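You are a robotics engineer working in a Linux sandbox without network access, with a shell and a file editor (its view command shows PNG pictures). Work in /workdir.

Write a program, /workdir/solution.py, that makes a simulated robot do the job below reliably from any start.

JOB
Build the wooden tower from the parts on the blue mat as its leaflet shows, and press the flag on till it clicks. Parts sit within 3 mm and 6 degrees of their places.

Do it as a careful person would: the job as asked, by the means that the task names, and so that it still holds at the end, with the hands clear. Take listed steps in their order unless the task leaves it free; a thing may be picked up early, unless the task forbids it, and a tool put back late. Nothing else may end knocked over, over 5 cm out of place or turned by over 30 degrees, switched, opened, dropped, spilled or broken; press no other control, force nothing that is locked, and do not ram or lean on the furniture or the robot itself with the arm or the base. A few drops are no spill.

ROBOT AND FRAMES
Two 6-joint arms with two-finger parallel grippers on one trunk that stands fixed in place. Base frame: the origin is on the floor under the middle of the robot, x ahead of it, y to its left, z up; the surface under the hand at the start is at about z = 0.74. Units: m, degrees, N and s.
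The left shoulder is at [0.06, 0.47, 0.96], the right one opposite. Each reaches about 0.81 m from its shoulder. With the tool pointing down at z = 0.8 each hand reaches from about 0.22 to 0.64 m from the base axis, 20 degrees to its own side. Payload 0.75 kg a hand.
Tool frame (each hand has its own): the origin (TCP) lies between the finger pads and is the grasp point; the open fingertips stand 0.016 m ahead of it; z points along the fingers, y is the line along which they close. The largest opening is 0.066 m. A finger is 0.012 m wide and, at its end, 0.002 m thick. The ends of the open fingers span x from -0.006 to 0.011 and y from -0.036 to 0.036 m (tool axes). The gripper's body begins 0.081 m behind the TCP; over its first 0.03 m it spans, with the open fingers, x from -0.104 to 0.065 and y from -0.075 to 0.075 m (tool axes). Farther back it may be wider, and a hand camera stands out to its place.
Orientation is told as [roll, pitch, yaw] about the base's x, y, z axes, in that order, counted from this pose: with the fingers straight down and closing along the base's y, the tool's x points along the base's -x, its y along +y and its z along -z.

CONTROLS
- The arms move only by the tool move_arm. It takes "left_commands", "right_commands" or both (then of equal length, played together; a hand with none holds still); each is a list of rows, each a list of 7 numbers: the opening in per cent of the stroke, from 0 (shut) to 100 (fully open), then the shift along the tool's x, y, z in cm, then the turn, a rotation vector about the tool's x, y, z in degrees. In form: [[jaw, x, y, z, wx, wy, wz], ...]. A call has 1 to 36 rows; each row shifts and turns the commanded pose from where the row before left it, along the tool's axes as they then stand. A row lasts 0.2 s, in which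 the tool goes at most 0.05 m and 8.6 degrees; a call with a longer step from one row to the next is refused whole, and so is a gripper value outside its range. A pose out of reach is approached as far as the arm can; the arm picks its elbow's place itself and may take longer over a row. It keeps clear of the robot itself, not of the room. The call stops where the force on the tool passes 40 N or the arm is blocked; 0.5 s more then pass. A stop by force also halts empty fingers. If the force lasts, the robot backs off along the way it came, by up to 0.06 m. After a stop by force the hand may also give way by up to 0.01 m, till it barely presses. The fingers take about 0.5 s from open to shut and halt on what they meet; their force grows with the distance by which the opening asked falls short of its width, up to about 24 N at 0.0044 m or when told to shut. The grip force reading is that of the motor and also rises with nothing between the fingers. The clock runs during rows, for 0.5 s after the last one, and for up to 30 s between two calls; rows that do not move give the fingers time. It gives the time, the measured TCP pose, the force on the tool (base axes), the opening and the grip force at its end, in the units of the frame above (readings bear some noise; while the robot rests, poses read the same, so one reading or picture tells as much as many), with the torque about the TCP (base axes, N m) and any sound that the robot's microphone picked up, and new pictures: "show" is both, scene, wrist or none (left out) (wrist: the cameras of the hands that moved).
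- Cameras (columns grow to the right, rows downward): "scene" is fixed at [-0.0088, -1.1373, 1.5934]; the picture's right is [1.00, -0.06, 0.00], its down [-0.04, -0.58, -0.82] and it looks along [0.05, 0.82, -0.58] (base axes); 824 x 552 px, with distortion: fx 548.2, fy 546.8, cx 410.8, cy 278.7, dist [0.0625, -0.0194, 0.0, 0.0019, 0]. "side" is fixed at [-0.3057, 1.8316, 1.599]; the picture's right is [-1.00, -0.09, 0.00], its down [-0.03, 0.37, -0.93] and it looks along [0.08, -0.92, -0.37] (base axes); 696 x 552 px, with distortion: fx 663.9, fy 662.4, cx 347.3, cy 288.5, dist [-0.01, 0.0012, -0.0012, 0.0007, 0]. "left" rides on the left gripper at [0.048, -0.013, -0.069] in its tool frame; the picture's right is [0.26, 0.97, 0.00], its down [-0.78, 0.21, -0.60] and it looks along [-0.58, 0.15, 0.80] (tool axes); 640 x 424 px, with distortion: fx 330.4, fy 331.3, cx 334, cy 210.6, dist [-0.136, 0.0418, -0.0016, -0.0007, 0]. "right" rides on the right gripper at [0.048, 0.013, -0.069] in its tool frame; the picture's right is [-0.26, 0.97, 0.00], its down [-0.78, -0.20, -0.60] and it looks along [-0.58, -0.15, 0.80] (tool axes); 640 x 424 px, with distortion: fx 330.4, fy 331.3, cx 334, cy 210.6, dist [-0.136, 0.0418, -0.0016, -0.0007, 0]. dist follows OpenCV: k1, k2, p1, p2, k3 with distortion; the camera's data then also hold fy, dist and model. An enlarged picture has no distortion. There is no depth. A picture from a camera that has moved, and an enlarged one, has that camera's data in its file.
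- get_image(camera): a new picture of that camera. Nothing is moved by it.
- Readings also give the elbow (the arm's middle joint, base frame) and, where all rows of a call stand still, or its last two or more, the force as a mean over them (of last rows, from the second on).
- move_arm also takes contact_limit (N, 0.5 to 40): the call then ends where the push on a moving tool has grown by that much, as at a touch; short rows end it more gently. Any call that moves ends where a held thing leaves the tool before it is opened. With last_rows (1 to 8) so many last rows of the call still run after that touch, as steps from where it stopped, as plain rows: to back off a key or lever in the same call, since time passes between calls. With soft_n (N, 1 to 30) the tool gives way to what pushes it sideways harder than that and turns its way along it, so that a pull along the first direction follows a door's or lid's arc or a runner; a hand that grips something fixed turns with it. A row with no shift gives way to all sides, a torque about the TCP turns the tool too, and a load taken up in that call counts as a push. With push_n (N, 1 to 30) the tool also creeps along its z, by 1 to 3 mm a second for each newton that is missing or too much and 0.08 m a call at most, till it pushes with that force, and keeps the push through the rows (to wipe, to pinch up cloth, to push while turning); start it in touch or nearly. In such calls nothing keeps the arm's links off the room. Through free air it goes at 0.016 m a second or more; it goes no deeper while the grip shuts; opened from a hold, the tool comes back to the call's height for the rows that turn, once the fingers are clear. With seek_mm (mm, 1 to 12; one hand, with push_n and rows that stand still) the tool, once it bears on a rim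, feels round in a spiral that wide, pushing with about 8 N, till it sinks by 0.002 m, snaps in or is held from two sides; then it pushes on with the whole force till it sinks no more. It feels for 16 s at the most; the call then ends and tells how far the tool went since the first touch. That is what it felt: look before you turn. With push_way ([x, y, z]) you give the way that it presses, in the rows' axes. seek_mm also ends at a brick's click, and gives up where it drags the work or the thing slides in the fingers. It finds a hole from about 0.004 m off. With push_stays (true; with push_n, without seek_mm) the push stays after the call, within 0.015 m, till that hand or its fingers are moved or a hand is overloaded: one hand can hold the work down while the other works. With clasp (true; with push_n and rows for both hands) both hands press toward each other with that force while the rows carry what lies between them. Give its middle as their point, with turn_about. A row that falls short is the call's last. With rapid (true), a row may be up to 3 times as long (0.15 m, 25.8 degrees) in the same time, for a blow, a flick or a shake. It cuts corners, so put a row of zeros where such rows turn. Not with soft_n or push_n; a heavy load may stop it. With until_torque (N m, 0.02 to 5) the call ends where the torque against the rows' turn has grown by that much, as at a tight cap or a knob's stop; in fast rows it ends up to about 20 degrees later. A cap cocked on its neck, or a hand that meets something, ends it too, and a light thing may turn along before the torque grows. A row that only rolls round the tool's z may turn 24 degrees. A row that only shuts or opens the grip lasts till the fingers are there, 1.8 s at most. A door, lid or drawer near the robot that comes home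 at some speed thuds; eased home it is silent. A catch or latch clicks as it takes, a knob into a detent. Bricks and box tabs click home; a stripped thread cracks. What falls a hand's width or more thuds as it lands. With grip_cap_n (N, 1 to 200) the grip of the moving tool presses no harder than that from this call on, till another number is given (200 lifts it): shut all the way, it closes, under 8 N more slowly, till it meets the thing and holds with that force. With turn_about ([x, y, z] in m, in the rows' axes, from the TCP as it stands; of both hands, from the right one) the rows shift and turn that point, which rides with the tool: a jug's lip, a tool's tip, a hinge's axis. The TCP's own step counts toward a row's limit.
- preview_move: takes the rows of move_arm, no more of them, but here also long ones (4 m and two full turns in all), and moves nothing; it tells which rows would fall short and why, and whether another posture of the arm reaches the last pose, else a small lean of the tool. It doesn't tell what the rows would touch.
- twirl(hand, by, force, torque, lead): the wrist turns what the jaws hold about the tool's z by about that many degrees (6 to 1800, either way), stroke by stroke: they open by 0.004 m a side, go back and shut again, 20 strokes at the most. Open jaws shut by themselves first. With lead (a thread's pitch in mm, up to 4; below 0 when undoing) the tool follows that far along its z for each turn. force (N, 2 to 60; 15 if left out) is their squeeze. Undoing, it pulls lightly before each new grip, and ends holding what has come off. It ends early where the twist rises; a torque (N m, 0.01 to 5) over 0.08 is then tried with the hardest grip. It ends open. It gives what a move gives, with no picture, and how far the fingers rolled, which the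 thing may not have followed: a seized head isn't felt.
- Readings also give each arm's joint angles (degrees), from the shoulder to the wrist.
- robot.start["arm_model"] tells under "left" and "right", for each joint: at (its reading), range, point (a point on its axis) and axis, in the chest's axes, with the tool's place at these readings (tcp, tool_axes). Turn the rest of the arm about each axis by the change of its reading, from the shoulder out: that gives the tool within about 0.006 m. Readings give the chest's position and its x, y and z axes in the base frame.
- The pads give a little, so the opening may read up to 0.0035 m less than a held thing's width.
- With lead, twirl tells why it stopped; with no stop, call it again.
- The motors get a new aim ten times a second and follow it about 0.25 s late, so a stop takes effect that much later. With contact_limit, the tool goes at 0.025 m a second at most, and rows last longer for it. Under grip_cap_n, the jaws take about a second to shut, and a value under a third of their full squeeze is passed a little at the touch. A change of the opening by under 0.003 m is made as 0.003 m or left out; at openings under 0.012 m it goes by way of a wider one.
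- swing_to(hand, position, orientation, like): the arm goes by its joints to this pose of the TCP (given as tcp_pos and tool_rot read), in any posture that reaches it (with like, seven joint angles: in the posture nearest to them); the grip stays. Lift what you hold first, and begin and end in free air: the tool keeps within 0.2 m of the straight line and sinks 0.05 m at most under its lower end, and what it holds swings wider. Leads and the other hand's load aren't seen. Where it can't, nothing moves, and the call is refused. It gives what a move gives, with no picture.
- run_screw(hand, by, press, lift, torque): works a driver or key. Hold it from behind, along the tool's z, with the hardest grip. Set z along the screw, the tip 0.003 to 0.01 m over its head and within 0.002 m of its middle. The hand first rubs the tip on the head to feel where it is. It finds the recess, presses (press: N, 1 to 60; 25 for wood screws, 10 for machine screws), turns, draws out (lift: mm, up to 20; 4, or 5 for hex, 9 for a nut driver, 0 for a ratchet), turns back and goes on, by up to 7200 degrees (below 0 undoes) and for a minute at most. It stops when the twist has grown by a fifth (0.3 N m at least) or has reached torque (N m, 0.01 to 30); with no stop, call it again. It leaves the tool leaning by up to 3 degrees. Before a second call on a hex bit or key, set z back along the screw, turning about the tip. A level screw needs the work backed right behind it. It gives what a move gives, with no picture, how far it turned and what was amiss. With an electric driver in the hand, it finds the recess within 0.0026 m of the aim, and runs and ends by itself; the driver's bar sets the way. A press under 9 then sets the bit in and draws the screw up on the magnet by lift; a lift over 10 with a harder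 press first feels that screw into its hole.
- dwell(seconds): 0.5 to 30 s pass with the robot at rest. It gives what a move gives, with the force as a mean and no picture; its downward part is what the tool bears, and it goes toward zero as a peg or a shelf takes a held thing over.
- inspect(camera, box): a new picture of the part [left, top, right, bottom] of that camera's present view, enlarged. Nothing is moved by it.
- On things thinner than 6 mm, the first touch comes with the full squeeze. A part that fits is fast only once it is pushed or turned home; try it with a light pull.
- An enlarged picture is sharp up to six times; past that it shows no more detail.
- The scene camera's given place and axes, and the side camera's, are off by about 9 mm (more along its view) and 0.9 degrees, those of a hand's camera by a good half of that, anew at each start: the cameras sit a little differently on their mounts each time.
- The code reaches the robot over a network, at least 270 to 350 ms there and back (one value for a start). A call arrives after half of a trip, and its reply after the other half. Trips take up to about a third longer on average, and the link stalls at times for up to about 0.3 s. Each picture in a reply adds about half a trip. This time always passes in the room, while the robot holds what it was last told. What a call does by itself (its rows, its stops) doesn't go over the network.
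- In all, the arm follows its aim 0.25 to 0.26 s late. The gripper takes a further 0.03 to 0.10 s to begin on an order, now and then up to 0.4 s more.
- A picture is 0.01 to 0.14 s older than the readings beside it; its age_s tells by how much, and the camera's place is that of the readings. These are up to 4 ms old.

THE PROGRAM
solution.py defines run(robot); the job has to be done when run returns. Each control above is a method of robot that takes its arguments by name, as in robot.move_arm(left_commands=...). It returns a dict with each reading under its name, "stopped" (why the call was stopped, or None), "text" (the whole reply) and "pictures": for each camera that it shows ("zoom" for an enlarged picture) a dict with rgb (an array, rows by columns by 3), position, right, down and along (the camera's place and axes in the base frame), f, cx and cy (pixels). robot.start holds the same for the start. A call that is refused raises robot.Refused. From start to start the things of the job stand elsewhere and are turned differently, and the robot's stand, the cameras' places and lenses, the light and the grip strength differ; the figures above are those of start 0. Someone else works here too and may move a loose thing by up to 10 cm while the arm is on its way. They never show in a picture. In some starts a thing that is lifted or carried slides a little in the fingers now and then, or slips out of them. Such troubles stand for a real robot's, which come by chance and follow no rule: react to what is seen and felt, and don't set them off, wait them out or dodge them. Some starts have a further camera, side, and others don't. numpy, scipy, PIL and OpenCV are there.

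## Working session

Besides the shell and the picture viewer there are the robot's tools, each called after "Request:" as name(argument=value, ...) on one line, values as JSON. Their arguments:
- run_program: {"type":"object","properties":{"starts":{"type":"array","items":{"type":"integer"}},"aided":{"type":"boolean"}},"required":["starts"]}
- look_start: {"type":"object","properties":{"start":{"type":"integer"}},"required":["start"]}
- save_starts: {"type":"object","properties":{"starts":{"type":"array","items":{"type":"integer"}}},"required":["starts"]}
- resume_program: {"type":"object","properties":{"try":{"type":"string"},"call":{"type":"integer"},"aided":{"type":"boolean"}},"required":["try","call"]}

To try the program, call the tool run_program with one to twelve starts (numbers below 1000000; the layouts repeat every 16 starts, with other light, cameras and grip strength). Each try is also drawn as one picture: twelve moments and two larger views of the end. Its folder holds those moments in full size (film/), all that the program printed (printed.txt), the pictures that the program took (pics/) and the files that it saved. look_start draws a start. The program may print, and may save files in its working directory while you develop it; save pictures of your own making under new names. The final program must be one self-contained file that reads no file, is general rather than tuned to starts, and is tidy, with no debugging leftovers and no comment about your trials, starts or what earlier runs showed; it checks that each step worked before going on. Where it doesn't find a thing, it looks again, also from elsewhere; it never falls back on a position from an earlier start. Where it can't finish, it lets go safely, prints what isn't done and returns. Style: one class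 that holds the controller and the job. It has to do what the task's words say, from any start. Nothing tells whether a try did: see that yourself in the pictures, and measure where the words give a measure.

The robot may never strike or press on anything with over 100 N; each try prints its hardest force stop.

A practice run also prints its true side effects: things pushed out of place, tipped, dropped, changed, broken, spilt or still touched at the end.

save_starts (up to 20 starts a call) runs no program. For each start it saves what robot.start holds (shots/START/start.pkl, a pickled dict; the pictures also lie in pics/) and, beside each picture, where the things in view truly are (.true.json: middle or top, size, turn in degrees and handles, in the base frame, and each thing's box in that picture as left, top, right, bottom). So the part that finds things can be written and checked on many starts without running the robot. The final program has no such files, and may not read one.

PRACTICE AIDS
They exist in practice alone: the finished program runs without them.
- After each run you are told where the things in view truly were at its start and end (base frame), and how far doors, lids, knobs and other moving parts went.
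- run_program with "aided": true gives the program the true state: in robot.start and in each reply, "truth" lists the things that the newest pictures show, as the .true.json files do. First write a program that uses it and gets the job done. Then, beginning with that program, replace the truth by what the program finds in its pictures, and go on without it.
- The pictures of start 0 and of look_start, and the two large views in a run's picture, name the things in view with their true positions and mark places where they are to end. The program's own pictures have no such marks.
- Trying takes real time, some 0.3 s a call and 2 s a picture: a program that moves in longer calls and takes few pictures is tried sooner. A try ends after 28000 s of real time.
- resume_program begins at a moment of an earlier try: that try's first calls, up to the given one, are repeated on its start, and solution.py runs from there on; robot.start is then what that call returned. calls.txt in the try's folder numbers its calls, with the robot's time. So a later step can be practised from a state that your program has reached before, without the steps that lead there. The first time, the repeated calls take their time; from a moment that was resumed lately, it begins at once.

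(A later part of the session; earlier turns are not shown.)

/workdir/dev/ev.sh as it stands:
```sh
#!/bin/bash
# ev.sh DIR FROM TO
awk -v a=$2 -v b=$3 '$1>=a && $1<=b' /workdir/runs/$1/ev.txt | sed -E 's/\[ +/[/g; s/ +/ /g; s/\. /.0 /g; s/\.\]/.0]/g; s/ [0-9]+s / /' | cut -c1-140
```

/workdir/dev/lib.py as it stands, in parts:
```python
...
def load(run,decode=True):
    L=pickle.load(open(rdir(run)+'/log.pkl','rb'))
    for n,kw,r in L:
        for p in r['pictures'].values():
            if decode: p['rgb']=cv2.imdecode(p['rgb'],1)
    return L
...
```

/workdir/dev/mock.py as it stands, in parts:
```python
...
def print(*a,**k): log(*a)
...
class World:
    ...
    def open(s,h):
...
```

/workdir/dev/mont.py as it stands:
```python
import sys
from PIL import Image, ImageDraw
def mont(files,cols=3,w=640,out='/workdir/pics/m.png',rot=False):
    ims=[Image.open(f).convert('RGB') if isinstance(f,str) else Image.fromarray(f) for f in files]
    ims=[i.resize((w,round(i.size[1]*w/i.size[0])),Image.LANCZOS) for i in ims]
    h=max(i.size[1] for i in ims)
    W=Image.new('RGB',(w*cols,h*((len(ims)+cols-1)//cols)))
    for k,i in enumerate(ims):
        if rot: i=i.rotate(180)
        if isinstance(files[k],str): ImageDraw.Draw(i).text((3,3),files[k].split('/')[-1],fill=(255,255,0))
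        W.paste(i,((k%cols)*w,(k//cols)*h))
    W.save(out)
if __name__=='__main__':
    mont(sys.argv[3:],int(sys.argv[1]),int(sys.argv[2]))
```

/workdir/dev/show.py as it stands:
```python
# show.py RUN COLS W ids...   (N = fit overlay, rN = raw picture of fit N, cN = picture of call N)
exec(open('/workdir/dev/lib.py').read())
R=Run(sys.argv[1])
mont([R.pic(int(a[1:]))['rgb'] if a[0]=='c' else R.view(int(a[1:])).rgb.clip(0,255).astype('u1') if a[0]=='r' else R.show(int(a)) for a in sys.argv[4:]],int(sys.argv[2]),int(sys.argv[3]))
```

```bash
cd /workdir; cat src/e_ctrl.py
```

```text
# ---------------------------------------------------------------- the controller and the job

FRICTION = np.array([0.29, 0.27, 0.21, 0.04, 0.06, 0.26]) * DEG
COMPLIANCE = np.array([0, 1, 1.1, 6, 1.8, 0]) * DEG / 100
STIFFNESS = np.array([200, 350, 430, 50, 120, 25]) * 1000.0
PARKED = np.array([0, -12, 100, 0, 92, 0]) * DEG
SIGHT_LINE = unit(np.array([0, -0.3, 1]))
MOST_ACTIONS, MOST_SETBACKS = 200, 25
HARDEST_PRESS = 31
HOLE_YAWS = [degrees * DEG for degrees in range(15, 90, 15)]
QUARTER_TURNS = spin(Z, np.arange(4) * np.pi / 2)


def leaflet_step(name, count, seat, below, depth):
    """The part, its seats on the base, the parts that carry it, and how deep it engages."""
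    return Record(name=name, seats=QUARTER_TURNS[:count] @ pose(seat), below=below, depth=depth)


LEAFLET = [
    leaflet_step("large leg", 4, (-49, -49, 8), "base", 6),
    leaflet_step("arch", 4, (0, -60, 8), "base", 6),
    leaflet_step("large deck", 1, (0, 0, 68), "large leg", 6),
    leaflet_step("small leg", 4, (-27, -27, 75), "large deck", 5),
    leaflet_step("small deck", 1, (0, 0, 121), "small leg", 6),
    leaflet_step("wide shaft", 1, (0, 0, 128), "small deck", 5),
    leaflet_step("middle shaft", 1, (0, 0, 170), "wide shaft", 8),
    leaflet_step("narrow shaft", 1, (0, 0, 208), "middle shaft", 8),
    leaflet_step("cabin", 1, (0, 0, 242), "narrow shaft", 8),
    leaflet_step("dome", 1, (0, 0, 254), "cabin", 7),
    leaflet_step("flag", 1, (0, 0, 271), "dome", 6),
]

# The distances, yaws and tilts from which each hand looks at the base to calibrate itself.
CALIBRATION_VIEWS = [(330, -45, 10), (250, -70, 25), (250, 0, 5), (280, 30, 25), (260, -40, -10)]

# Where the hands look over the table, and what they look for: groups of ways in which a part may lie,
# within what spread, and the least score that is believed.
WIDE_STATIONS = [(370, 135), (370, 355), (590, 355), (590, 135)]
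CLOSE_STATIONS = [(x, y) for x, ys in ((310, (70, 240, 410)), (470, (430, 250, 70)), (650, (80, 250, 420))) for y in ys]
LAID_OUT = Record(rests=lambda name: [RESTS[name][1:3] if name == "flag" else RESTS[name][:1]],
                  spread=[2, 2, 2, 0.01, 0.01, 0.05], least=0.68)
FALLEN = Record(rests=lambda name: [[rest] for rest in RESTS[name]], spread=[2, 2, 2, 0.05, 0.05, 0.05], least=0.64)
LEANING = Record(rests=lambda name: [[rest] + tipped(SHAPES[name], [rest], (20, 40), 6) for rest in RESTS[name]],
                 spread=[3, 3, 4, 0.12, 0.12, 0.12], least=0.6)


def sag(hand, q):
    """By how much the joints must be aimed beyond q to bear the arm's weight there."""
    frames = arm_poses(hand, q[..., None, :] + 1e-6 * np.eye(7, 6))
    energy = sum(share * frame[..., 2, 3] for share, frame in zip((0.17, 0.105, 0.065), frames))
    return COMPLIANCE * (energy[..., :6] - energy[..., 6:]) / 1e-6


def turned_like(at, other):
    """Of the four poses in which a square thing looks the same, the one that is turned most like the other."""
    return min(at @ QUARTER_TURNS, key=lambda turned: abs(heading(turned @ inv(other))))


def new_part(name):
    """A part has a pose while its place on the table is known, and a seat once it is in the tower."""
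    return Record(name=name, shape=SHAPES[name], pose=None, seat=None, failures=0)


class TowerBuilder:
    """Every check that fails raises a RuntimeError; the job then goes on from what the cameras show."""

    def __init__(self, robot):
        self.robot = robot
        self.arms = {hand: Record(hand=hand, error=np.zeros(6), jaw=FULL_OPENING, held=None, parked=True)
                     for hand in HANDS}
        self.base, self.parts = new_part("base"), [new_part(step.name) for step in LEAFLET for _ in step.seats]
        self.base.seat = np.eye(4)
        self.blue, self.clutter = np.zeros(MAP_SIZE, bool), np.full(MAP_SIZE, TABLE, "f4")
        self.mat = self.site = self.lost_at = None
        self.base_lost = self.search_due = self.audit_due = self.clicked = False
        self.lean, self.setbacks = leans([]), 0
        self.note(robot.start)

    # ------------------------------------------------------------ what stands where

    def built(self):
        return [part for part in self.parts if part.seat is not None]

    def unbuilt(self):
        return [part.name for part in self.parts if part.seat is None]

    def loose(self, but=None):
        return [part for part in self.parts if part.pose is not None and part is not but]

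    def missing(self):
        return [part for part in self.parts if part.pose is None and part.seat is None
                and all(arm.held is not part for arm in self.arms.values())]

    def perched(self):
        """The loose parts that lie on the tower, the highest first."""
        back = inv(self.base.pose)
        parts = [part for part in self.loose() if abs(centre_of(part.shape, back @ part.pose)[:2]).max() < 75]
        return sorted(parts, key=lambda part: -part.pose[2, 3])

    def tower(self, but=None):
        parts = [self.base] + self.built() if self.base.pose is not None else []
        return [(part.shape, self.base.pose @ part.seat) for part in parts if part is not but]

    def bodies(self, but=None):
        return self.tower(but) + [(part.shape, part.pose) for part in self.loose(but)]

    def lose(self, part, at):
        """Notes that a part, or the base, is no longer at this pose and has to be looked for."""
        if part is self.base:
            self.base_lost, self.site = True, None
        else:
            part.pose, self.lost_at, self.search_due = None, np.r_[at[:2, 3], TABLE], True

    def airspace(self):
        """The heights that a travelling hand keeps above."""
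        return np.maximum(height_map(self.bodies(), TABLE, 18), self.clutter)

    # ------------------------------------------------------------ moving

    def note(self, reading):
        for hand, arm in self.arms.items():
            arm.q, arm.opening = read_joints(reading, hand), reading[hand + "_width"] * 1000
        flag_is_due = all(part.seat is not None for part in self.parts[:-1])
        self.clicked |= flag_is_due and any(word in reading.get("heard", "") for word in ("snap", "click"))
        self.reading = reading
        return reading

    @staticmethod
    def tool(arm):
        """Where the tool truly is."""
        return forward(arm.hand, arm.q + arm.error)

    @staticmethod
    def joints(arm, tool):
        """The readings at which the tool truly has this pose."""
        return backward(arm.hand, tool) - arm.error

    def reachable(self, arm, tools):
        """Like joints, for poses that the tool is about to take."""
        q = self.joints(arm, tools)
        if joint_room(q).min() < -5 * DEG:
            raise RuntimeError(f"the {arm.hand} hand cannot reach that far")
        return q

    def anchor(self, arm):
        """Makes the commanded pose, from which all rows count, a known one: the present pose, or one close by."""
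        for share in (0, 0.02, 0.05, 0.12):
            arm.aim = self.aims(arm, arm.q, 0) + share * (PARKED - arm.q)
            arm.command, like = forward(arm.hand, arm.aim), list(self.reading[arm.hand + "_joint angles"])
            turn = Rotation.from_rotvec(rotvec(arm.command @ POINTING_DOWN)).as_euler("xyz", degrees=True)
            with contextlib.suppress(self.robot.Refused):
                return self.note(self.robot.swing_to(hand=arm.hand, position=(arm.command[:3, 3] / 1000).tolist(),
                                                     orientation=turn.tolist(), like=like))
        raise LookupError(f"the {arm.hand} arm is stuck")

    def play(self, arm, rows):
        """Plays rows of move_arm. Returns the reason if they were not carried out as given."""
        try:
            reading = self.note(self.robot.move_arm(**{arm.hand + "_commands": rows.tolist()}))
        except self.robot.Refused as refusal:
            return f"refused: {refusal}"
        return reading["stopped"] or ("a pose is out of reach" if "out of reach" in reading["text"] else None)

    @staticmethod
    def rows_to(arm, aim):
        """Rows that lead the commanded pose to these joint angles. Each makes up for the rounding of the last."""
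        way = offset(arm.command, forward(arm.hand, aim))
        count = int(np.ceil(max(np.linalg.norm(way[:3]) / 45, np.linalg.norm(way[3:]) / (8 * DEG), 1)))
        for target in forward(arm.hand, np.linspace(arm.aim, aim, count + 1)[1:]):
            step = inv(arm.command) @ target
            shift, turn = (step[:3, 3] / 10).round(2), (rotvec(step) / DEG).round(2)
            arm.command = arm.command @ pose(10 * shift, turn * DEG)
            yield np.r_[np.clip(100 * arm.jaw / FULL_OPENING, 0, 100), shift, turn]
        arm.aim = aim

    def send(self, arm, aims):
        """Leads the commanded pose through these joint angles, and makes sure that all went well."""
        rows = np.array([row for aim in aims for row in self.rows_to(arm, aim)])
        for some in np.array_split(rows, -(-len(rows) // 36)):
            if stopped := self.play(arm, some):
                break
        if arm.held and arm.opening < 3:
            self.lose(arm.held, self.tool(arm))
            stopped, arm.held = f"the {arm.held.name} has slipped out", None
        if stopped:
            self.anchor(arm)
            raise RuntimeError(stopped)

    @staticmethod
    def aims(arm, q, way):
        """What to command for these readings: beyond them by the sag, and by the friction of joints going that way."""
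        weight = sag(arm.hand, q)
        return q + weight + (FRICTION + 0.38 * abs(weight)) * way

    def follow(self, arm, path):
        """Moves through these readings."""
        path = np.r_[[arm.q], path]
        way = np.sign(np.diff(path, axis=0)) * (np.ptp(path, axis=0) > 0.03 * DEG)
        aims = self.aims(arm, path, np.r_[0.8 * way[:1], way])
        self.send(arm, np.r_[aims, aims[-1:]])

    @staticmethod
    def carried(arm):
        """Points on the hand and on what it holds, in the tool's axes."""
        points = hand_points(max(arm.jaw, arm.opening))
        return np.r_[points, apply(arm.in_hand, arm.held.shape.corners)] if arm.held else points

    @staticmethod
    def ascent(arm, q):
        """Readings that take the tool straight up from q, 20 mm a step. It tilts where it must to stay in reach."""
        path, start, weight = [q], forward(arm.hand, q + arm.error), np.array([1, 1, 1, 25, 25, 25])
        low, high = np.minimum(JOINT_LOW, q), np.maximum(JOINT_HIGH, q)
        for height in np.repeat(np.arange(20, 440, 20), 2):
            miss = offset(forward(arm.hand, q + arm.error), pose(height * Z) @ start)
            slope = np.r_[jacobian(arm.hand, q + arm.error) * weight[:, None], 3 * np.eye(6)]
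            q = q + lsq_linear(slope, np.r_[miss * weight, np.zeros(6)], (low - q, high - q), "bvls").x
            path.append(q)
        return np.array(path[::2])

    def travel(self, arm, tool, alone=True):
        """Takes the tool to a pose: straight up, over all that stands in the way, and straight down."""
        def deepest(heights, path):
            path = np.r_[path, (path[1:] + path[:-1]) / 2]
            return intrusion(heights, arm_points(arm.hand, path + arm.error, self.carried(arm))).max()

        for other in self.arms.values():
            if alone and other is not arm and not other.parked:
                self.park(other)
        ascents = [self.ascent(arm, q) for q in (arm.q, self.reachable(arm, tool))]
        levels, heights, routes = np.array([self.tool(arm)[2, 3], tool[2, 3]]), self.airspace(), []
        for top in levels.min() + np.arange(0, 420, 20):
            up, down = (ascent[:1 + max(0, round((top - level) / 20))] for ascent, level in zip(ascents, levels))
            length = np.linalg.norm(offset(*forward(arm.hand, np.array([up[-1], down[-1]])))[:3])
            share = np.linspace(0, 1, 3 + int(max(length / 30, abs(down[-1] - up[-1]).max() / (6 * DEG))))
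            across = up[-1] + np.outer(share - 0.1 * np.sin(2 * np.pi * share), down[-1] - up[-1])
            routes.append((deepest(heights, across), up, across, down[::-1]))
            if routes[-1][0] < 0:
                break
        _, up, across, down = min(routes, key=lambda route: route[0])
        if deepest(height_map(self.bodies(), 0, -2), np.r_[across[1:], down]) > 0:
            raise RuntimeError("the way is blocked")
        arm.parked = False
        self.follow(arm, np.r_[up[1:], across[int(len(up) == 1):], down[int(len(down) == 1):]])

    def stroke(self, arm, tool, pace=10.0):
        """Moves the tool along a straight line, by pace in each row."""
        start = self.tool(arm)
        step = offset(start, tool)
        count = int(np.ceil(max(np.linalg.norm(step[:3]) / pace, np.linalg.norm(step[3:]) / (5 * DEG), 1)))
        self.follow(arm, self.reachable(arm, nudge(start, np.outer(np.arange(1, count + 1) / count, step))))

    def settle(self, arm, tool, point, tolerance):
        """Strokes to a pose till a point of the tool is there within the tolerances. Returns by how much it is not."""
        beyond = np.zeros(6)
        for k in range(5):
            self.stroke(arm, nudge(tool, beyond, point), 6)
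            miss = offset(self.tool(arm), tool, point)
            if (abs(miss) < np.r_[tolerance, [1.2 * DEG] * 3]).all():
                break
            beyond[:3] += 0.5 * (k > 0) * miss[:3].clip(-1.5, 1.5)
        return np.linalg.norm(miss[:3])

    def grip(self, arm, opening):
        arm.jaw = min(opening, FULL_OPENING)
        self.send(arm, [arm.aim] * 2)

    def park(self, arm):
        self.travel(arm, forward(arm.hand, PARKED), alone=False)
        arm.parked = True
```

```bash
cd /workdir; python3 dev/show.py 32.107 3 420 53 55 56 57 ; dev/ev.sh 032_start107 175 205; sed -n 1,60p runs/032_start107/ev.txt | grep -i -E "found|world|missing" | head; ls runs/032_start107
```

```text
175 #62 check search base sc 0.84 seen 0.78 [0.6 -2.6 -0.5 0.5 0.0 -0.8]
175 CHECKPOINT 8 built 0 missing []
175 pick left large leg at [464.0 139.0] tilt 18
175 anchor left
176 -> 
177 mv miss [0.9 -0.2 -0.4 -0.1 -0.0 -0.1] F [6.6, 0.5, 2.9] w 20.2
178 mv miss [1.1 0.9 1.2 -0.1 -0.2 -0.1] F [1.3, -1.4, 3.5] w 35.0
179 #63 check search large leg sc 0.13 seen 0.98 [-0.6 -0.5 -0.8 -0.4 0.3 -2.3]
179 RAISE RuntimeError('the large leg is not where it was')
179 CHECKPOINT 9 built 0 missing ['large leg']
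179 find_missing
182 #64 review search small leg sc 0.44 seen 1.00 [2.4 4.6 2.8 1.9 -1.3 -9.7]
184 CHECKPOINT 10 built 0 missing []
184 pick left large leg at [564.0 172.0] tilt 18
184 anchor left
185 -> 
186 mv miss [0.1 -2.3 2.1 -0.2 -0.2 -0.3] F [3.0, -0.5, 3.5] w 35.0
187 #71 check search large leg sc 0.81 seen 1.00 [3.8 1.2 1.6 0.0 0.3 0.3]
188 mv miss [-0.3 -1.4 0.6 -0.3 0.1 -0.2] F [-17.6, 8.2, 0.3] w 35.0
189 #72 check search large leg sc 0.80 seen 1.00 [-0.1 0.0 1.3 0.0 0.3 -0.1]
190 mv miss [0.4 0.5 0.2 0.1 0.2 0.0 ] F [-16.7, 9.1, 1.2] w 35.0
191 mv miss [-0.6 0.7 -0.2 -0.0 0.3 -0.1] F [-2.4, 1.5, 3.7] w 35.0
192 seat left large leg 
192 sight left large leg [-49.0 -49.0 8.0] y0.0
194 #73 check_held refit large leg sc 0.81 seen 0.96 [-0.2 0.1 -0.5 0.0 0.0 0.1]
194 #74 sight search base sc 0.82 seen 0.55 [-0.2 1.3 0.2 -0.0 0.0 0.2]
194 #75 sight search base sc 0.83 seen 0.55 [-0.0 0.0 0.0 -0.0 0.0 0.0]
194 -> [309.6 -31.9 748.2] y-1.2
194 insert left large leg [309.6 -31.9 748.2] y-1.2
195 mv miss [-0.3 -0.3 -1.5 0.3 -0.1 -0.3] F [7.2, -13.3, -4.1] w 23.8
196 mv miss [-1.0 0.4 0.0 -0.1 0.1 -0.2] F [0.9, -2.1, 3.1] w 23.8
197 mv miss [-0.3 0.5 -2.0 0.2 0.1 0.0 ] F [-0.4, 0.9, 1.5] w 23.8
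198 mv miss [-1.1 1.4 -1.6 0.3 0.4 -0.1] F [-3.6, 5.9, 2.4] w 23.8
199 mv miss [-1.4 1.1 2.7 0.3 0.2 -0.6] F [-3.1, 9.2, 12.2] w 23.8
199 -> True
200 #76 check_held refit large leg sc 0.81 seen 0.89 [-0.1 0.1 -0.1 -0.0 -0.1 -0.1]
200 leave_seated left
203 #77 leave_seated search large leg sc 0.81 seen 0.93 [0.2 0.1 -0.1 0.0 -0.2 -0.0 ]
203 CHECKPOINT 11 built 1 missing []
203 pick left large leg at [613.0 160.0] tilt 18
203 anchor left
204 -> 
205 mv miss [0.4 -0.4 0.4 0.2 -0.0 0.1] F [-0.7, 0.4, 3.3] w 34.7
0 0s CHECKPOINT 0 built 0 missing 
77 179s find_missing
77 179s CHECKPOINT 1 built 0 missing []
91 210s CHECKPOINT 2 built 0 missing []
107 244s CHECKPOINT 3 built 0 missing []
calls.txt
dbg.pkl
ev.txt
film
film.png
log.pkl
pics
printed.txt
solution.py
```

View /workdir/pics/m.png

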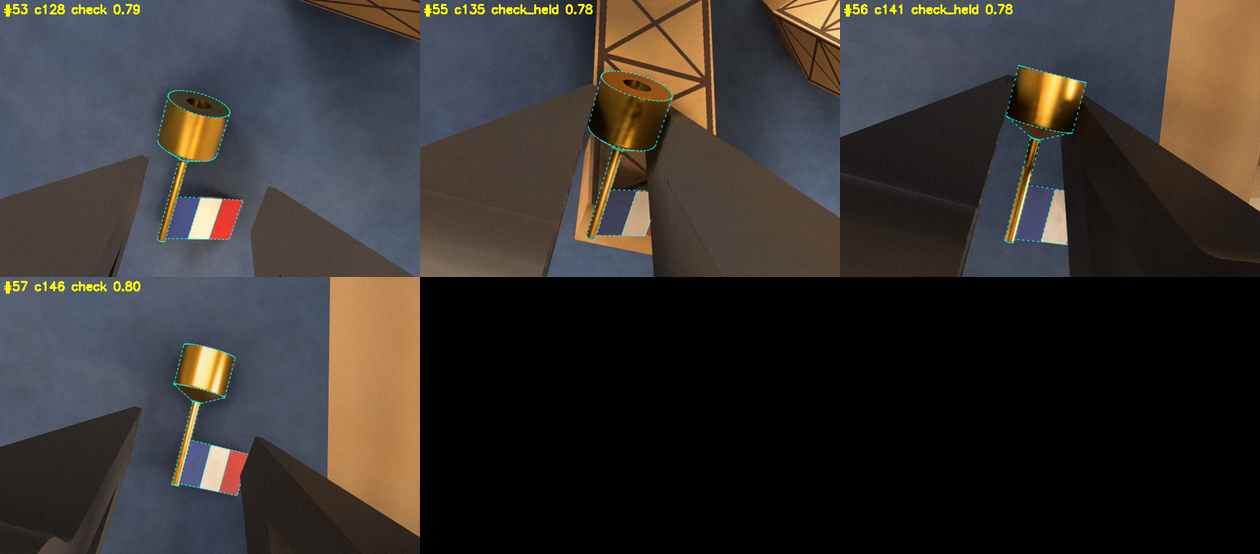

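```bash
cd /workdir; cat dev/lib.py | head -60; cat dev/hook.py | head -120
```

```text
import sys,glob,pickle,json,time,os,io,zlib,base64
sys.path.insert(0,'/workdir/dev')
_all='/tmp/all%d.py'%os.getpid() if os.environ.get('PAR') else '/tmp/all.py'
open(_all,'w').write(''.join(open(_f).read() for _f in sorted(glob.glob('/workdir/src/[a-z]_*.py')))); exec(compile(open(_all).read(),_all,'exec'))
from mont import mont
np.set_printoptions(precision=2,suppress=True,linewidth=200)
U=np.array([1,1,1,1/DEG,1/DEG,1/DEG])
ALLSH={**SHAPES,'f-1':FINGERS[-1],'f1':FINGERS[1]}; SHID={id(v):k for k,v in ALLSH.items()}
class Upk(pickle.Unpickler):
    def persistent_load(s,k): return ALLSH[k]
def loads(b): return Upk(io.BytesIO(b)).load()
def draw(v,bodies,img=None,k=1,cover=(),col=None):
    img=cv2.resize(v.rgb,None,fx=k,fy=k,interpolation=cv2.INTER_CUBIC).clip(0,255).astype('u1') if img is None else img
    e=edge_points(v,list(bodies),list(cover))
    for p,a,K in zip((e.pixels+.5)*k-.5,e.normal,e.printed):
        t=np.array([a[1],-a[0]])*1.5
        cv2.line(img,tuple(((p-t)*16).astype(int)),tuple(((p+t)*16).astype(int)),col or [(0,255,255),(255,0,0)][int(K)],1,cv2.LINE_AA,4)
    return img
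def campose(p):
    T=np.eye(4); T[:3,:3]=Rotation.from_matrix(np.c_[p['right'],p['down'],p['along']]).as_matrix(); T[:3,3]=np.array(p['position'])*1000; return T
def rdir(run):
    run=str(run)
    if os.path.isdir(run): return run
    n,_,s=run.partition('.'); return sorted(glob.glob('/workdir/runs/%03d_*%s'%(int(n),'start'+s if s else '')))[0]
def load(run,decode=True):
    L=pickle.load(open(rdir(run)+'/log.pkl','rb'))
    for n,kw,r in L:
        for p in r['pictures'].values():
            if decode: p['rgb']=cv2.imdecode(p['rgb'],1)
    return L
class Dummy:
    class Refused(Exception): pass
    def __init__(s,L): s.start=L[0][2]
class Run:
    def __init__(s,run):
        s.dir=rdir(run); s.L=load(run,False); vars(s).update(loads(open(s.dir+'/dbg.pkl','rb').read()))
    def call(s,i): return s.L[i-s.first]
    def pic(s,i):
        p=dict(list(s.call(i)[2]['pictures'].values())[0]); p['rgb']=cv2.imdecode(p['rgb'],1); return p
    def view(s,k):
        f=s.fits[k]; v=Record(**vars(f.view)); v.filtered={}; v.rgb=make_view(s.pic(f.i),np.eye(4)).rgb; return v
    def parts(s,k):
        f=s.fits[k]; names=['cover','attached','tries'] if f.kind=='search' else ['disturbed','cover','enough'] if f.kind=='refit' else ['widths','start','cover','attached']
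        kw={**dict(zip(names,f.a)),**f.k}; return f,kw
    def show(s,k,z=1,at=None):
        f,kw=s.parts(k); v=s.view(k); at=f.r.pose if at is None else at
        im=draw(v,[(f.shape,at)]+[(sh,at@t) for sh,t in kw.get('attached',())],k=z,cover=v.cover+list(kw.get('cover',())))
        cv2.putText(im,'#%d c%d %s %.2f'%(k,f.i,f.ctx,f.r.score),(5,20),0,.6,(255,255,0),2); return im
    def builder(s,k):
        b=TowerBuilder.__new__(TowerBuilder); vars(b).update(loads(zlib.decompress(s.check[k][1]))); b.robot=Dummy(s.L); return b
def shots(L):
    out=[]; last=None
    for i,(n,kw,r) in enumerate(L):
        if 'left_tcp_pos' in r: last=r
        if n in('get_image','inspect') and kw['camera'] in HANDS:
            h=kw['camera']; out.append(Record(i=i,hand=h,q=read_joints(last,h),opening=last[h+'_width']*1000,pic=list(r['pictures'].values())[0],r=last))
    return out
class Halt(Exception): pass
class Replay:
    class Refused(Exception): pass

import pickle, time, io, zlib, base64, traceback
np.set_printoptions(precision=2,suppress=True,linewidth=200)
U=np.array([1,1,1,1/DEG,1/DEG,1/DEG])
ALLSH={**SHAPES,'f-1':FINGERS[-1],'f1':FINGERS[1]}; SHID={id(v):k for k,v in ALLSH.items()}
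class Pk(pickle.Pickler):
    def persistent_id(s,o): return SHID.get(id(o))
class Upk(pickle.Unpickler):
    def persistent_load(s,k): return ALLSH[k]
def dumps(o): f=io.BytesIO(); Pk(f).dump(o); return f.getvalue()
def loads(b): return Upk(io.BytesIO(b)).load()
class Recorder:
    def __init__(s,robot,first=0): s.r=robot; s.start=robot.start; s.Refused=robot.Refused; s.log=[('start',{},s.slim(robot.start))]; s.t0=time.time(); s.first=first; s.time=0
    def slim(s,r):
        r=dict(r); r['pictures']={k:{**p,'rgb':cv2.imencode('.png',np.ascontiguousarray(p['rgb']))[1]} for k,p in (r.get('pictures') or {}).items()}; return r
    def __getattr__(s,name):
        def call(**kw):
            r=getattr(s.r,name)(**kw); s.log.append((name,kw,s.slim(r))); s.time=r.get('time',s.time)
            snd=[l for l in r['text'].split('\n') if any(w in l for w in('click','sound','thud','crack','heard'))]
            if snd or r['stopped']: ev('!!',snd,r['stopped'])
            return r
        return call
    def n(s): return len(s.log)-1+s.first
MOVES=[]; FITS=[]; CHECK=[]; EV=[]; CTX=[]; REC=[None]
def ev(*a): EV.append('%d %.0fs %s%s'%(REC[0].n(),REC[0].time,' '*len(CTX),' '.join(map(str,a))))
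def brief(a):
    if isinstance(a,Record):
        if hasattr(a,'grasp'): t=a.part.pose@a.grasp if a.part.pose is not None else a.grasp; return '%s %s at %s tilt %.0f%s'%(a.arm.hand,a.part.name,t[:2,3].round(),np.degrees(np.arccos(-t[2,2].clip(-1,1))),'' if a.last else ' ->stop')
        return getattr(a,'name',None) or getattr(a,'hand','')
    if isinstance(a,np.ndarray) and a.shape==(4,4): return '%s y%.1f'%(a[:3,3].round(1),heading(a)/DEG)
    return a if isinstance(a,(bool,np.bool_,int,float,str)) else ''
def wrap(name,loud=True):
    f=getattr(TowerBuilder,name)
    def g(s,*a,**k):
        if loud: ev(name,*[brief(x) for x in a])
        CTX.append(name)
        try: r=f(s,*a,**k)
        except Exception as e:
            if not hasattr(e,'told'): ev('RAISE',repr(e)); e.told=1
            raise
        finally: CTX.pop()
        if loud and r is not None and name not in QUIET_RESULT: ev(' ->',brief(r))
        return r
    setattr(TowerBuilder,name,g)
QUIET_RESULT=('first_sight',)
for _n in 'calibrate find_missing find_base pick release set_down slide_base find_hole sight press press_flag insert seat put_aside audit leave_seated move_away anchor true_up pinch_and_press'.split():
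    if hasattr(TowerBuilder,_n): wrap(_n)
for _n in 'identify check check_held review examine find_faults'.split(): wrap(_n,False)
DEPTH=[0]
def wrapfit(f):
    def g(view,shape,guess,spread,*a,**k):
        DEPTH[0]+=1
        try: r=f(view,shape,guess,spread,*a,**k)
        finally: DEPTH[0]-=1
        if not DEPTH[0] and CTX and not (CTX[-1] in('identify','review') and f.__name__=='fit') and CTX[-1]!='calibrate':
            FITS.append(Record(i=REC[0].n(),ctx=CTX[-1],kind=f.__name__,shape=shape,guess=guess,spread=spread,a=a,k=k,r=r,view=Record(**{**vars(view),'rgb':None,'filtered':{}})))
            if CTX[-1]!='identify' and (CTX[-1]!='examine' or f.__name__!='refit' or r.seen>.25 and (r.score<.6 or not sits(1.5*offset(guess,r.pose),5))): ev('#%d'%(len(FITS)-1),CTX[-1],f.__name__,SHID[id(shape)],'sc %.2f seen %.2f'%(r.score,r.seen),(offset(guess,r.pose,shape.centre)*U).round(1))
        return r
    return g
search,fit,refit=wrapfit(search),wrapfit(fit),wrapfit(refit)
_follow=TowerBuilder.follow
def follow_(s,arm,path,*a,**k):
    q0=arm.q; ok=_follow(s,arm,path,*a,**k); MOVES.append((arm.hand,q0,np.array(path),arm.aim.copy(),arm.q.copy(),REC[0].n()))
    if CTX and CTX[-1] in('insert','pick','press_flag','true_up','pinch_and_press','set_down','release','slide_base'):
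        ev('  mv miss',(offset(forward(arm.hand,path[-1]+arm.error),s.tool(arm),PAD)*U).round(1),'F',s.reading[arm.hand+'_wrist_force'],'w %.1f'%arm.opening)
    return ok
TowerBuilder.follow=follow_
_play=TowerBuilder.play
def play_(s,arm,rows):
    r=_play(s,arm,rows)
    if r: ev('!! stop',r,[l for l in s.reading['text'].split('\n') if 'reach' in l])
    if CTX and CTX[-1]=='press': ev('  pad',apply(s.tool(arm),PAD[None])[0].round(1),'F',s.reading[arm.hand+'_wrist_force'],'w %.1f'%arm.opening)
    return r
TowerBuilder.play=play_
_leans=leans
def leans(looks):
    r=_leans(looks)
    if looks: ev('LEAN',*['%s %s'%(n[:2]+n.split()[-1][0],v.round(1)) for n,v in r.items() if n!='base' and v.any()])
    return r
_advance=TowerBuilder.advance
def state(s):
    d={k:v for k,v in vars(s).items() if k not in('robot','reading')}; return zlib.compress(dumps(d),1)
def advance_(s):
    for a in s.arms.values():
        if hasattr(a,'lens'): a.lens.rgb=None
    CHECK.append((REC[0].n(),state(s))); ev('CHECKPOINT %d built %d missing %s'%(len(CHECK)-1,len(s.built()),[p.name for p in s.missing()] if s.mat is not None else '')); return _advance(s)
TowerBuilder.advance=advance_
RESUME=None
def main(robot): TowerBuilder(robot).work()
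def run(robot):
    rec=REC[0]=Recorder(robot)
    if RESUME:
        rec.first,st,pics=pickle.loads(base64.b64decode(RESUME)); rec.start={**robot.start,'pictures':pics}
        def prepare(s): vars(s).update(loads(zlib.decompress(st)))
        TowerBuilder.prepare=prepare
        _note=TowerBuilder.note
        TowerBuilder.note=lambda s,r: _note(s,r) if 'left_tcp_pos' in r else None
    try: main(rec)
    except Exception: ev(traceback.format_exc()); print(traceback.format_exc()[-600:])
    finally:
        pickle.dump(rec.log,open('log.pkl','wb')); open('dbg.pkl','wb').write(dumps(dict(moves=MOVES,fits=FITS,check=CHECK,first=rec.first))); open('ev.txt','w').write('\n'.join(EV)+'\n')
        print('real %.0f s, %d calls'%(time.time()-rec.t0,len(rec.log)))
```

```bash
cd /workdir; cat > /tmp/t1.py <<'E'
exec(open('/workdir/dev/lib.py').read())
L=load('32.107',False)
for i,(n,kw,r) in enumerate(L[:190]):
    t=r.get('truth')
    if t and i in range(0,190):
        items=t if isinstance(t,list) else list(t.values())
        if i==0: print(str(items[0])[:500])
        s=[]
        for it in items:
            if isinstance(it,dict) and 'large leg' in str(it.get('name','')):
                p=it.get('middle') or it.get('centre') or it.get('center') or it.get('top')
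                s.append(np.round(np.array(p)*1000).astype(int).tolist())
        if s: print(i,n,s)
E
python3 /tmp/t1.py | cut -c1-520
```

```text
{'name': 'tower base', 'centre': [0.546, -0.053, 0.747], 'size': [0.15, 0.15, 0.014], 'yaw': 93.0, 'tilt': 0, 'foot_top_z': [0.74, 0.754]}
```

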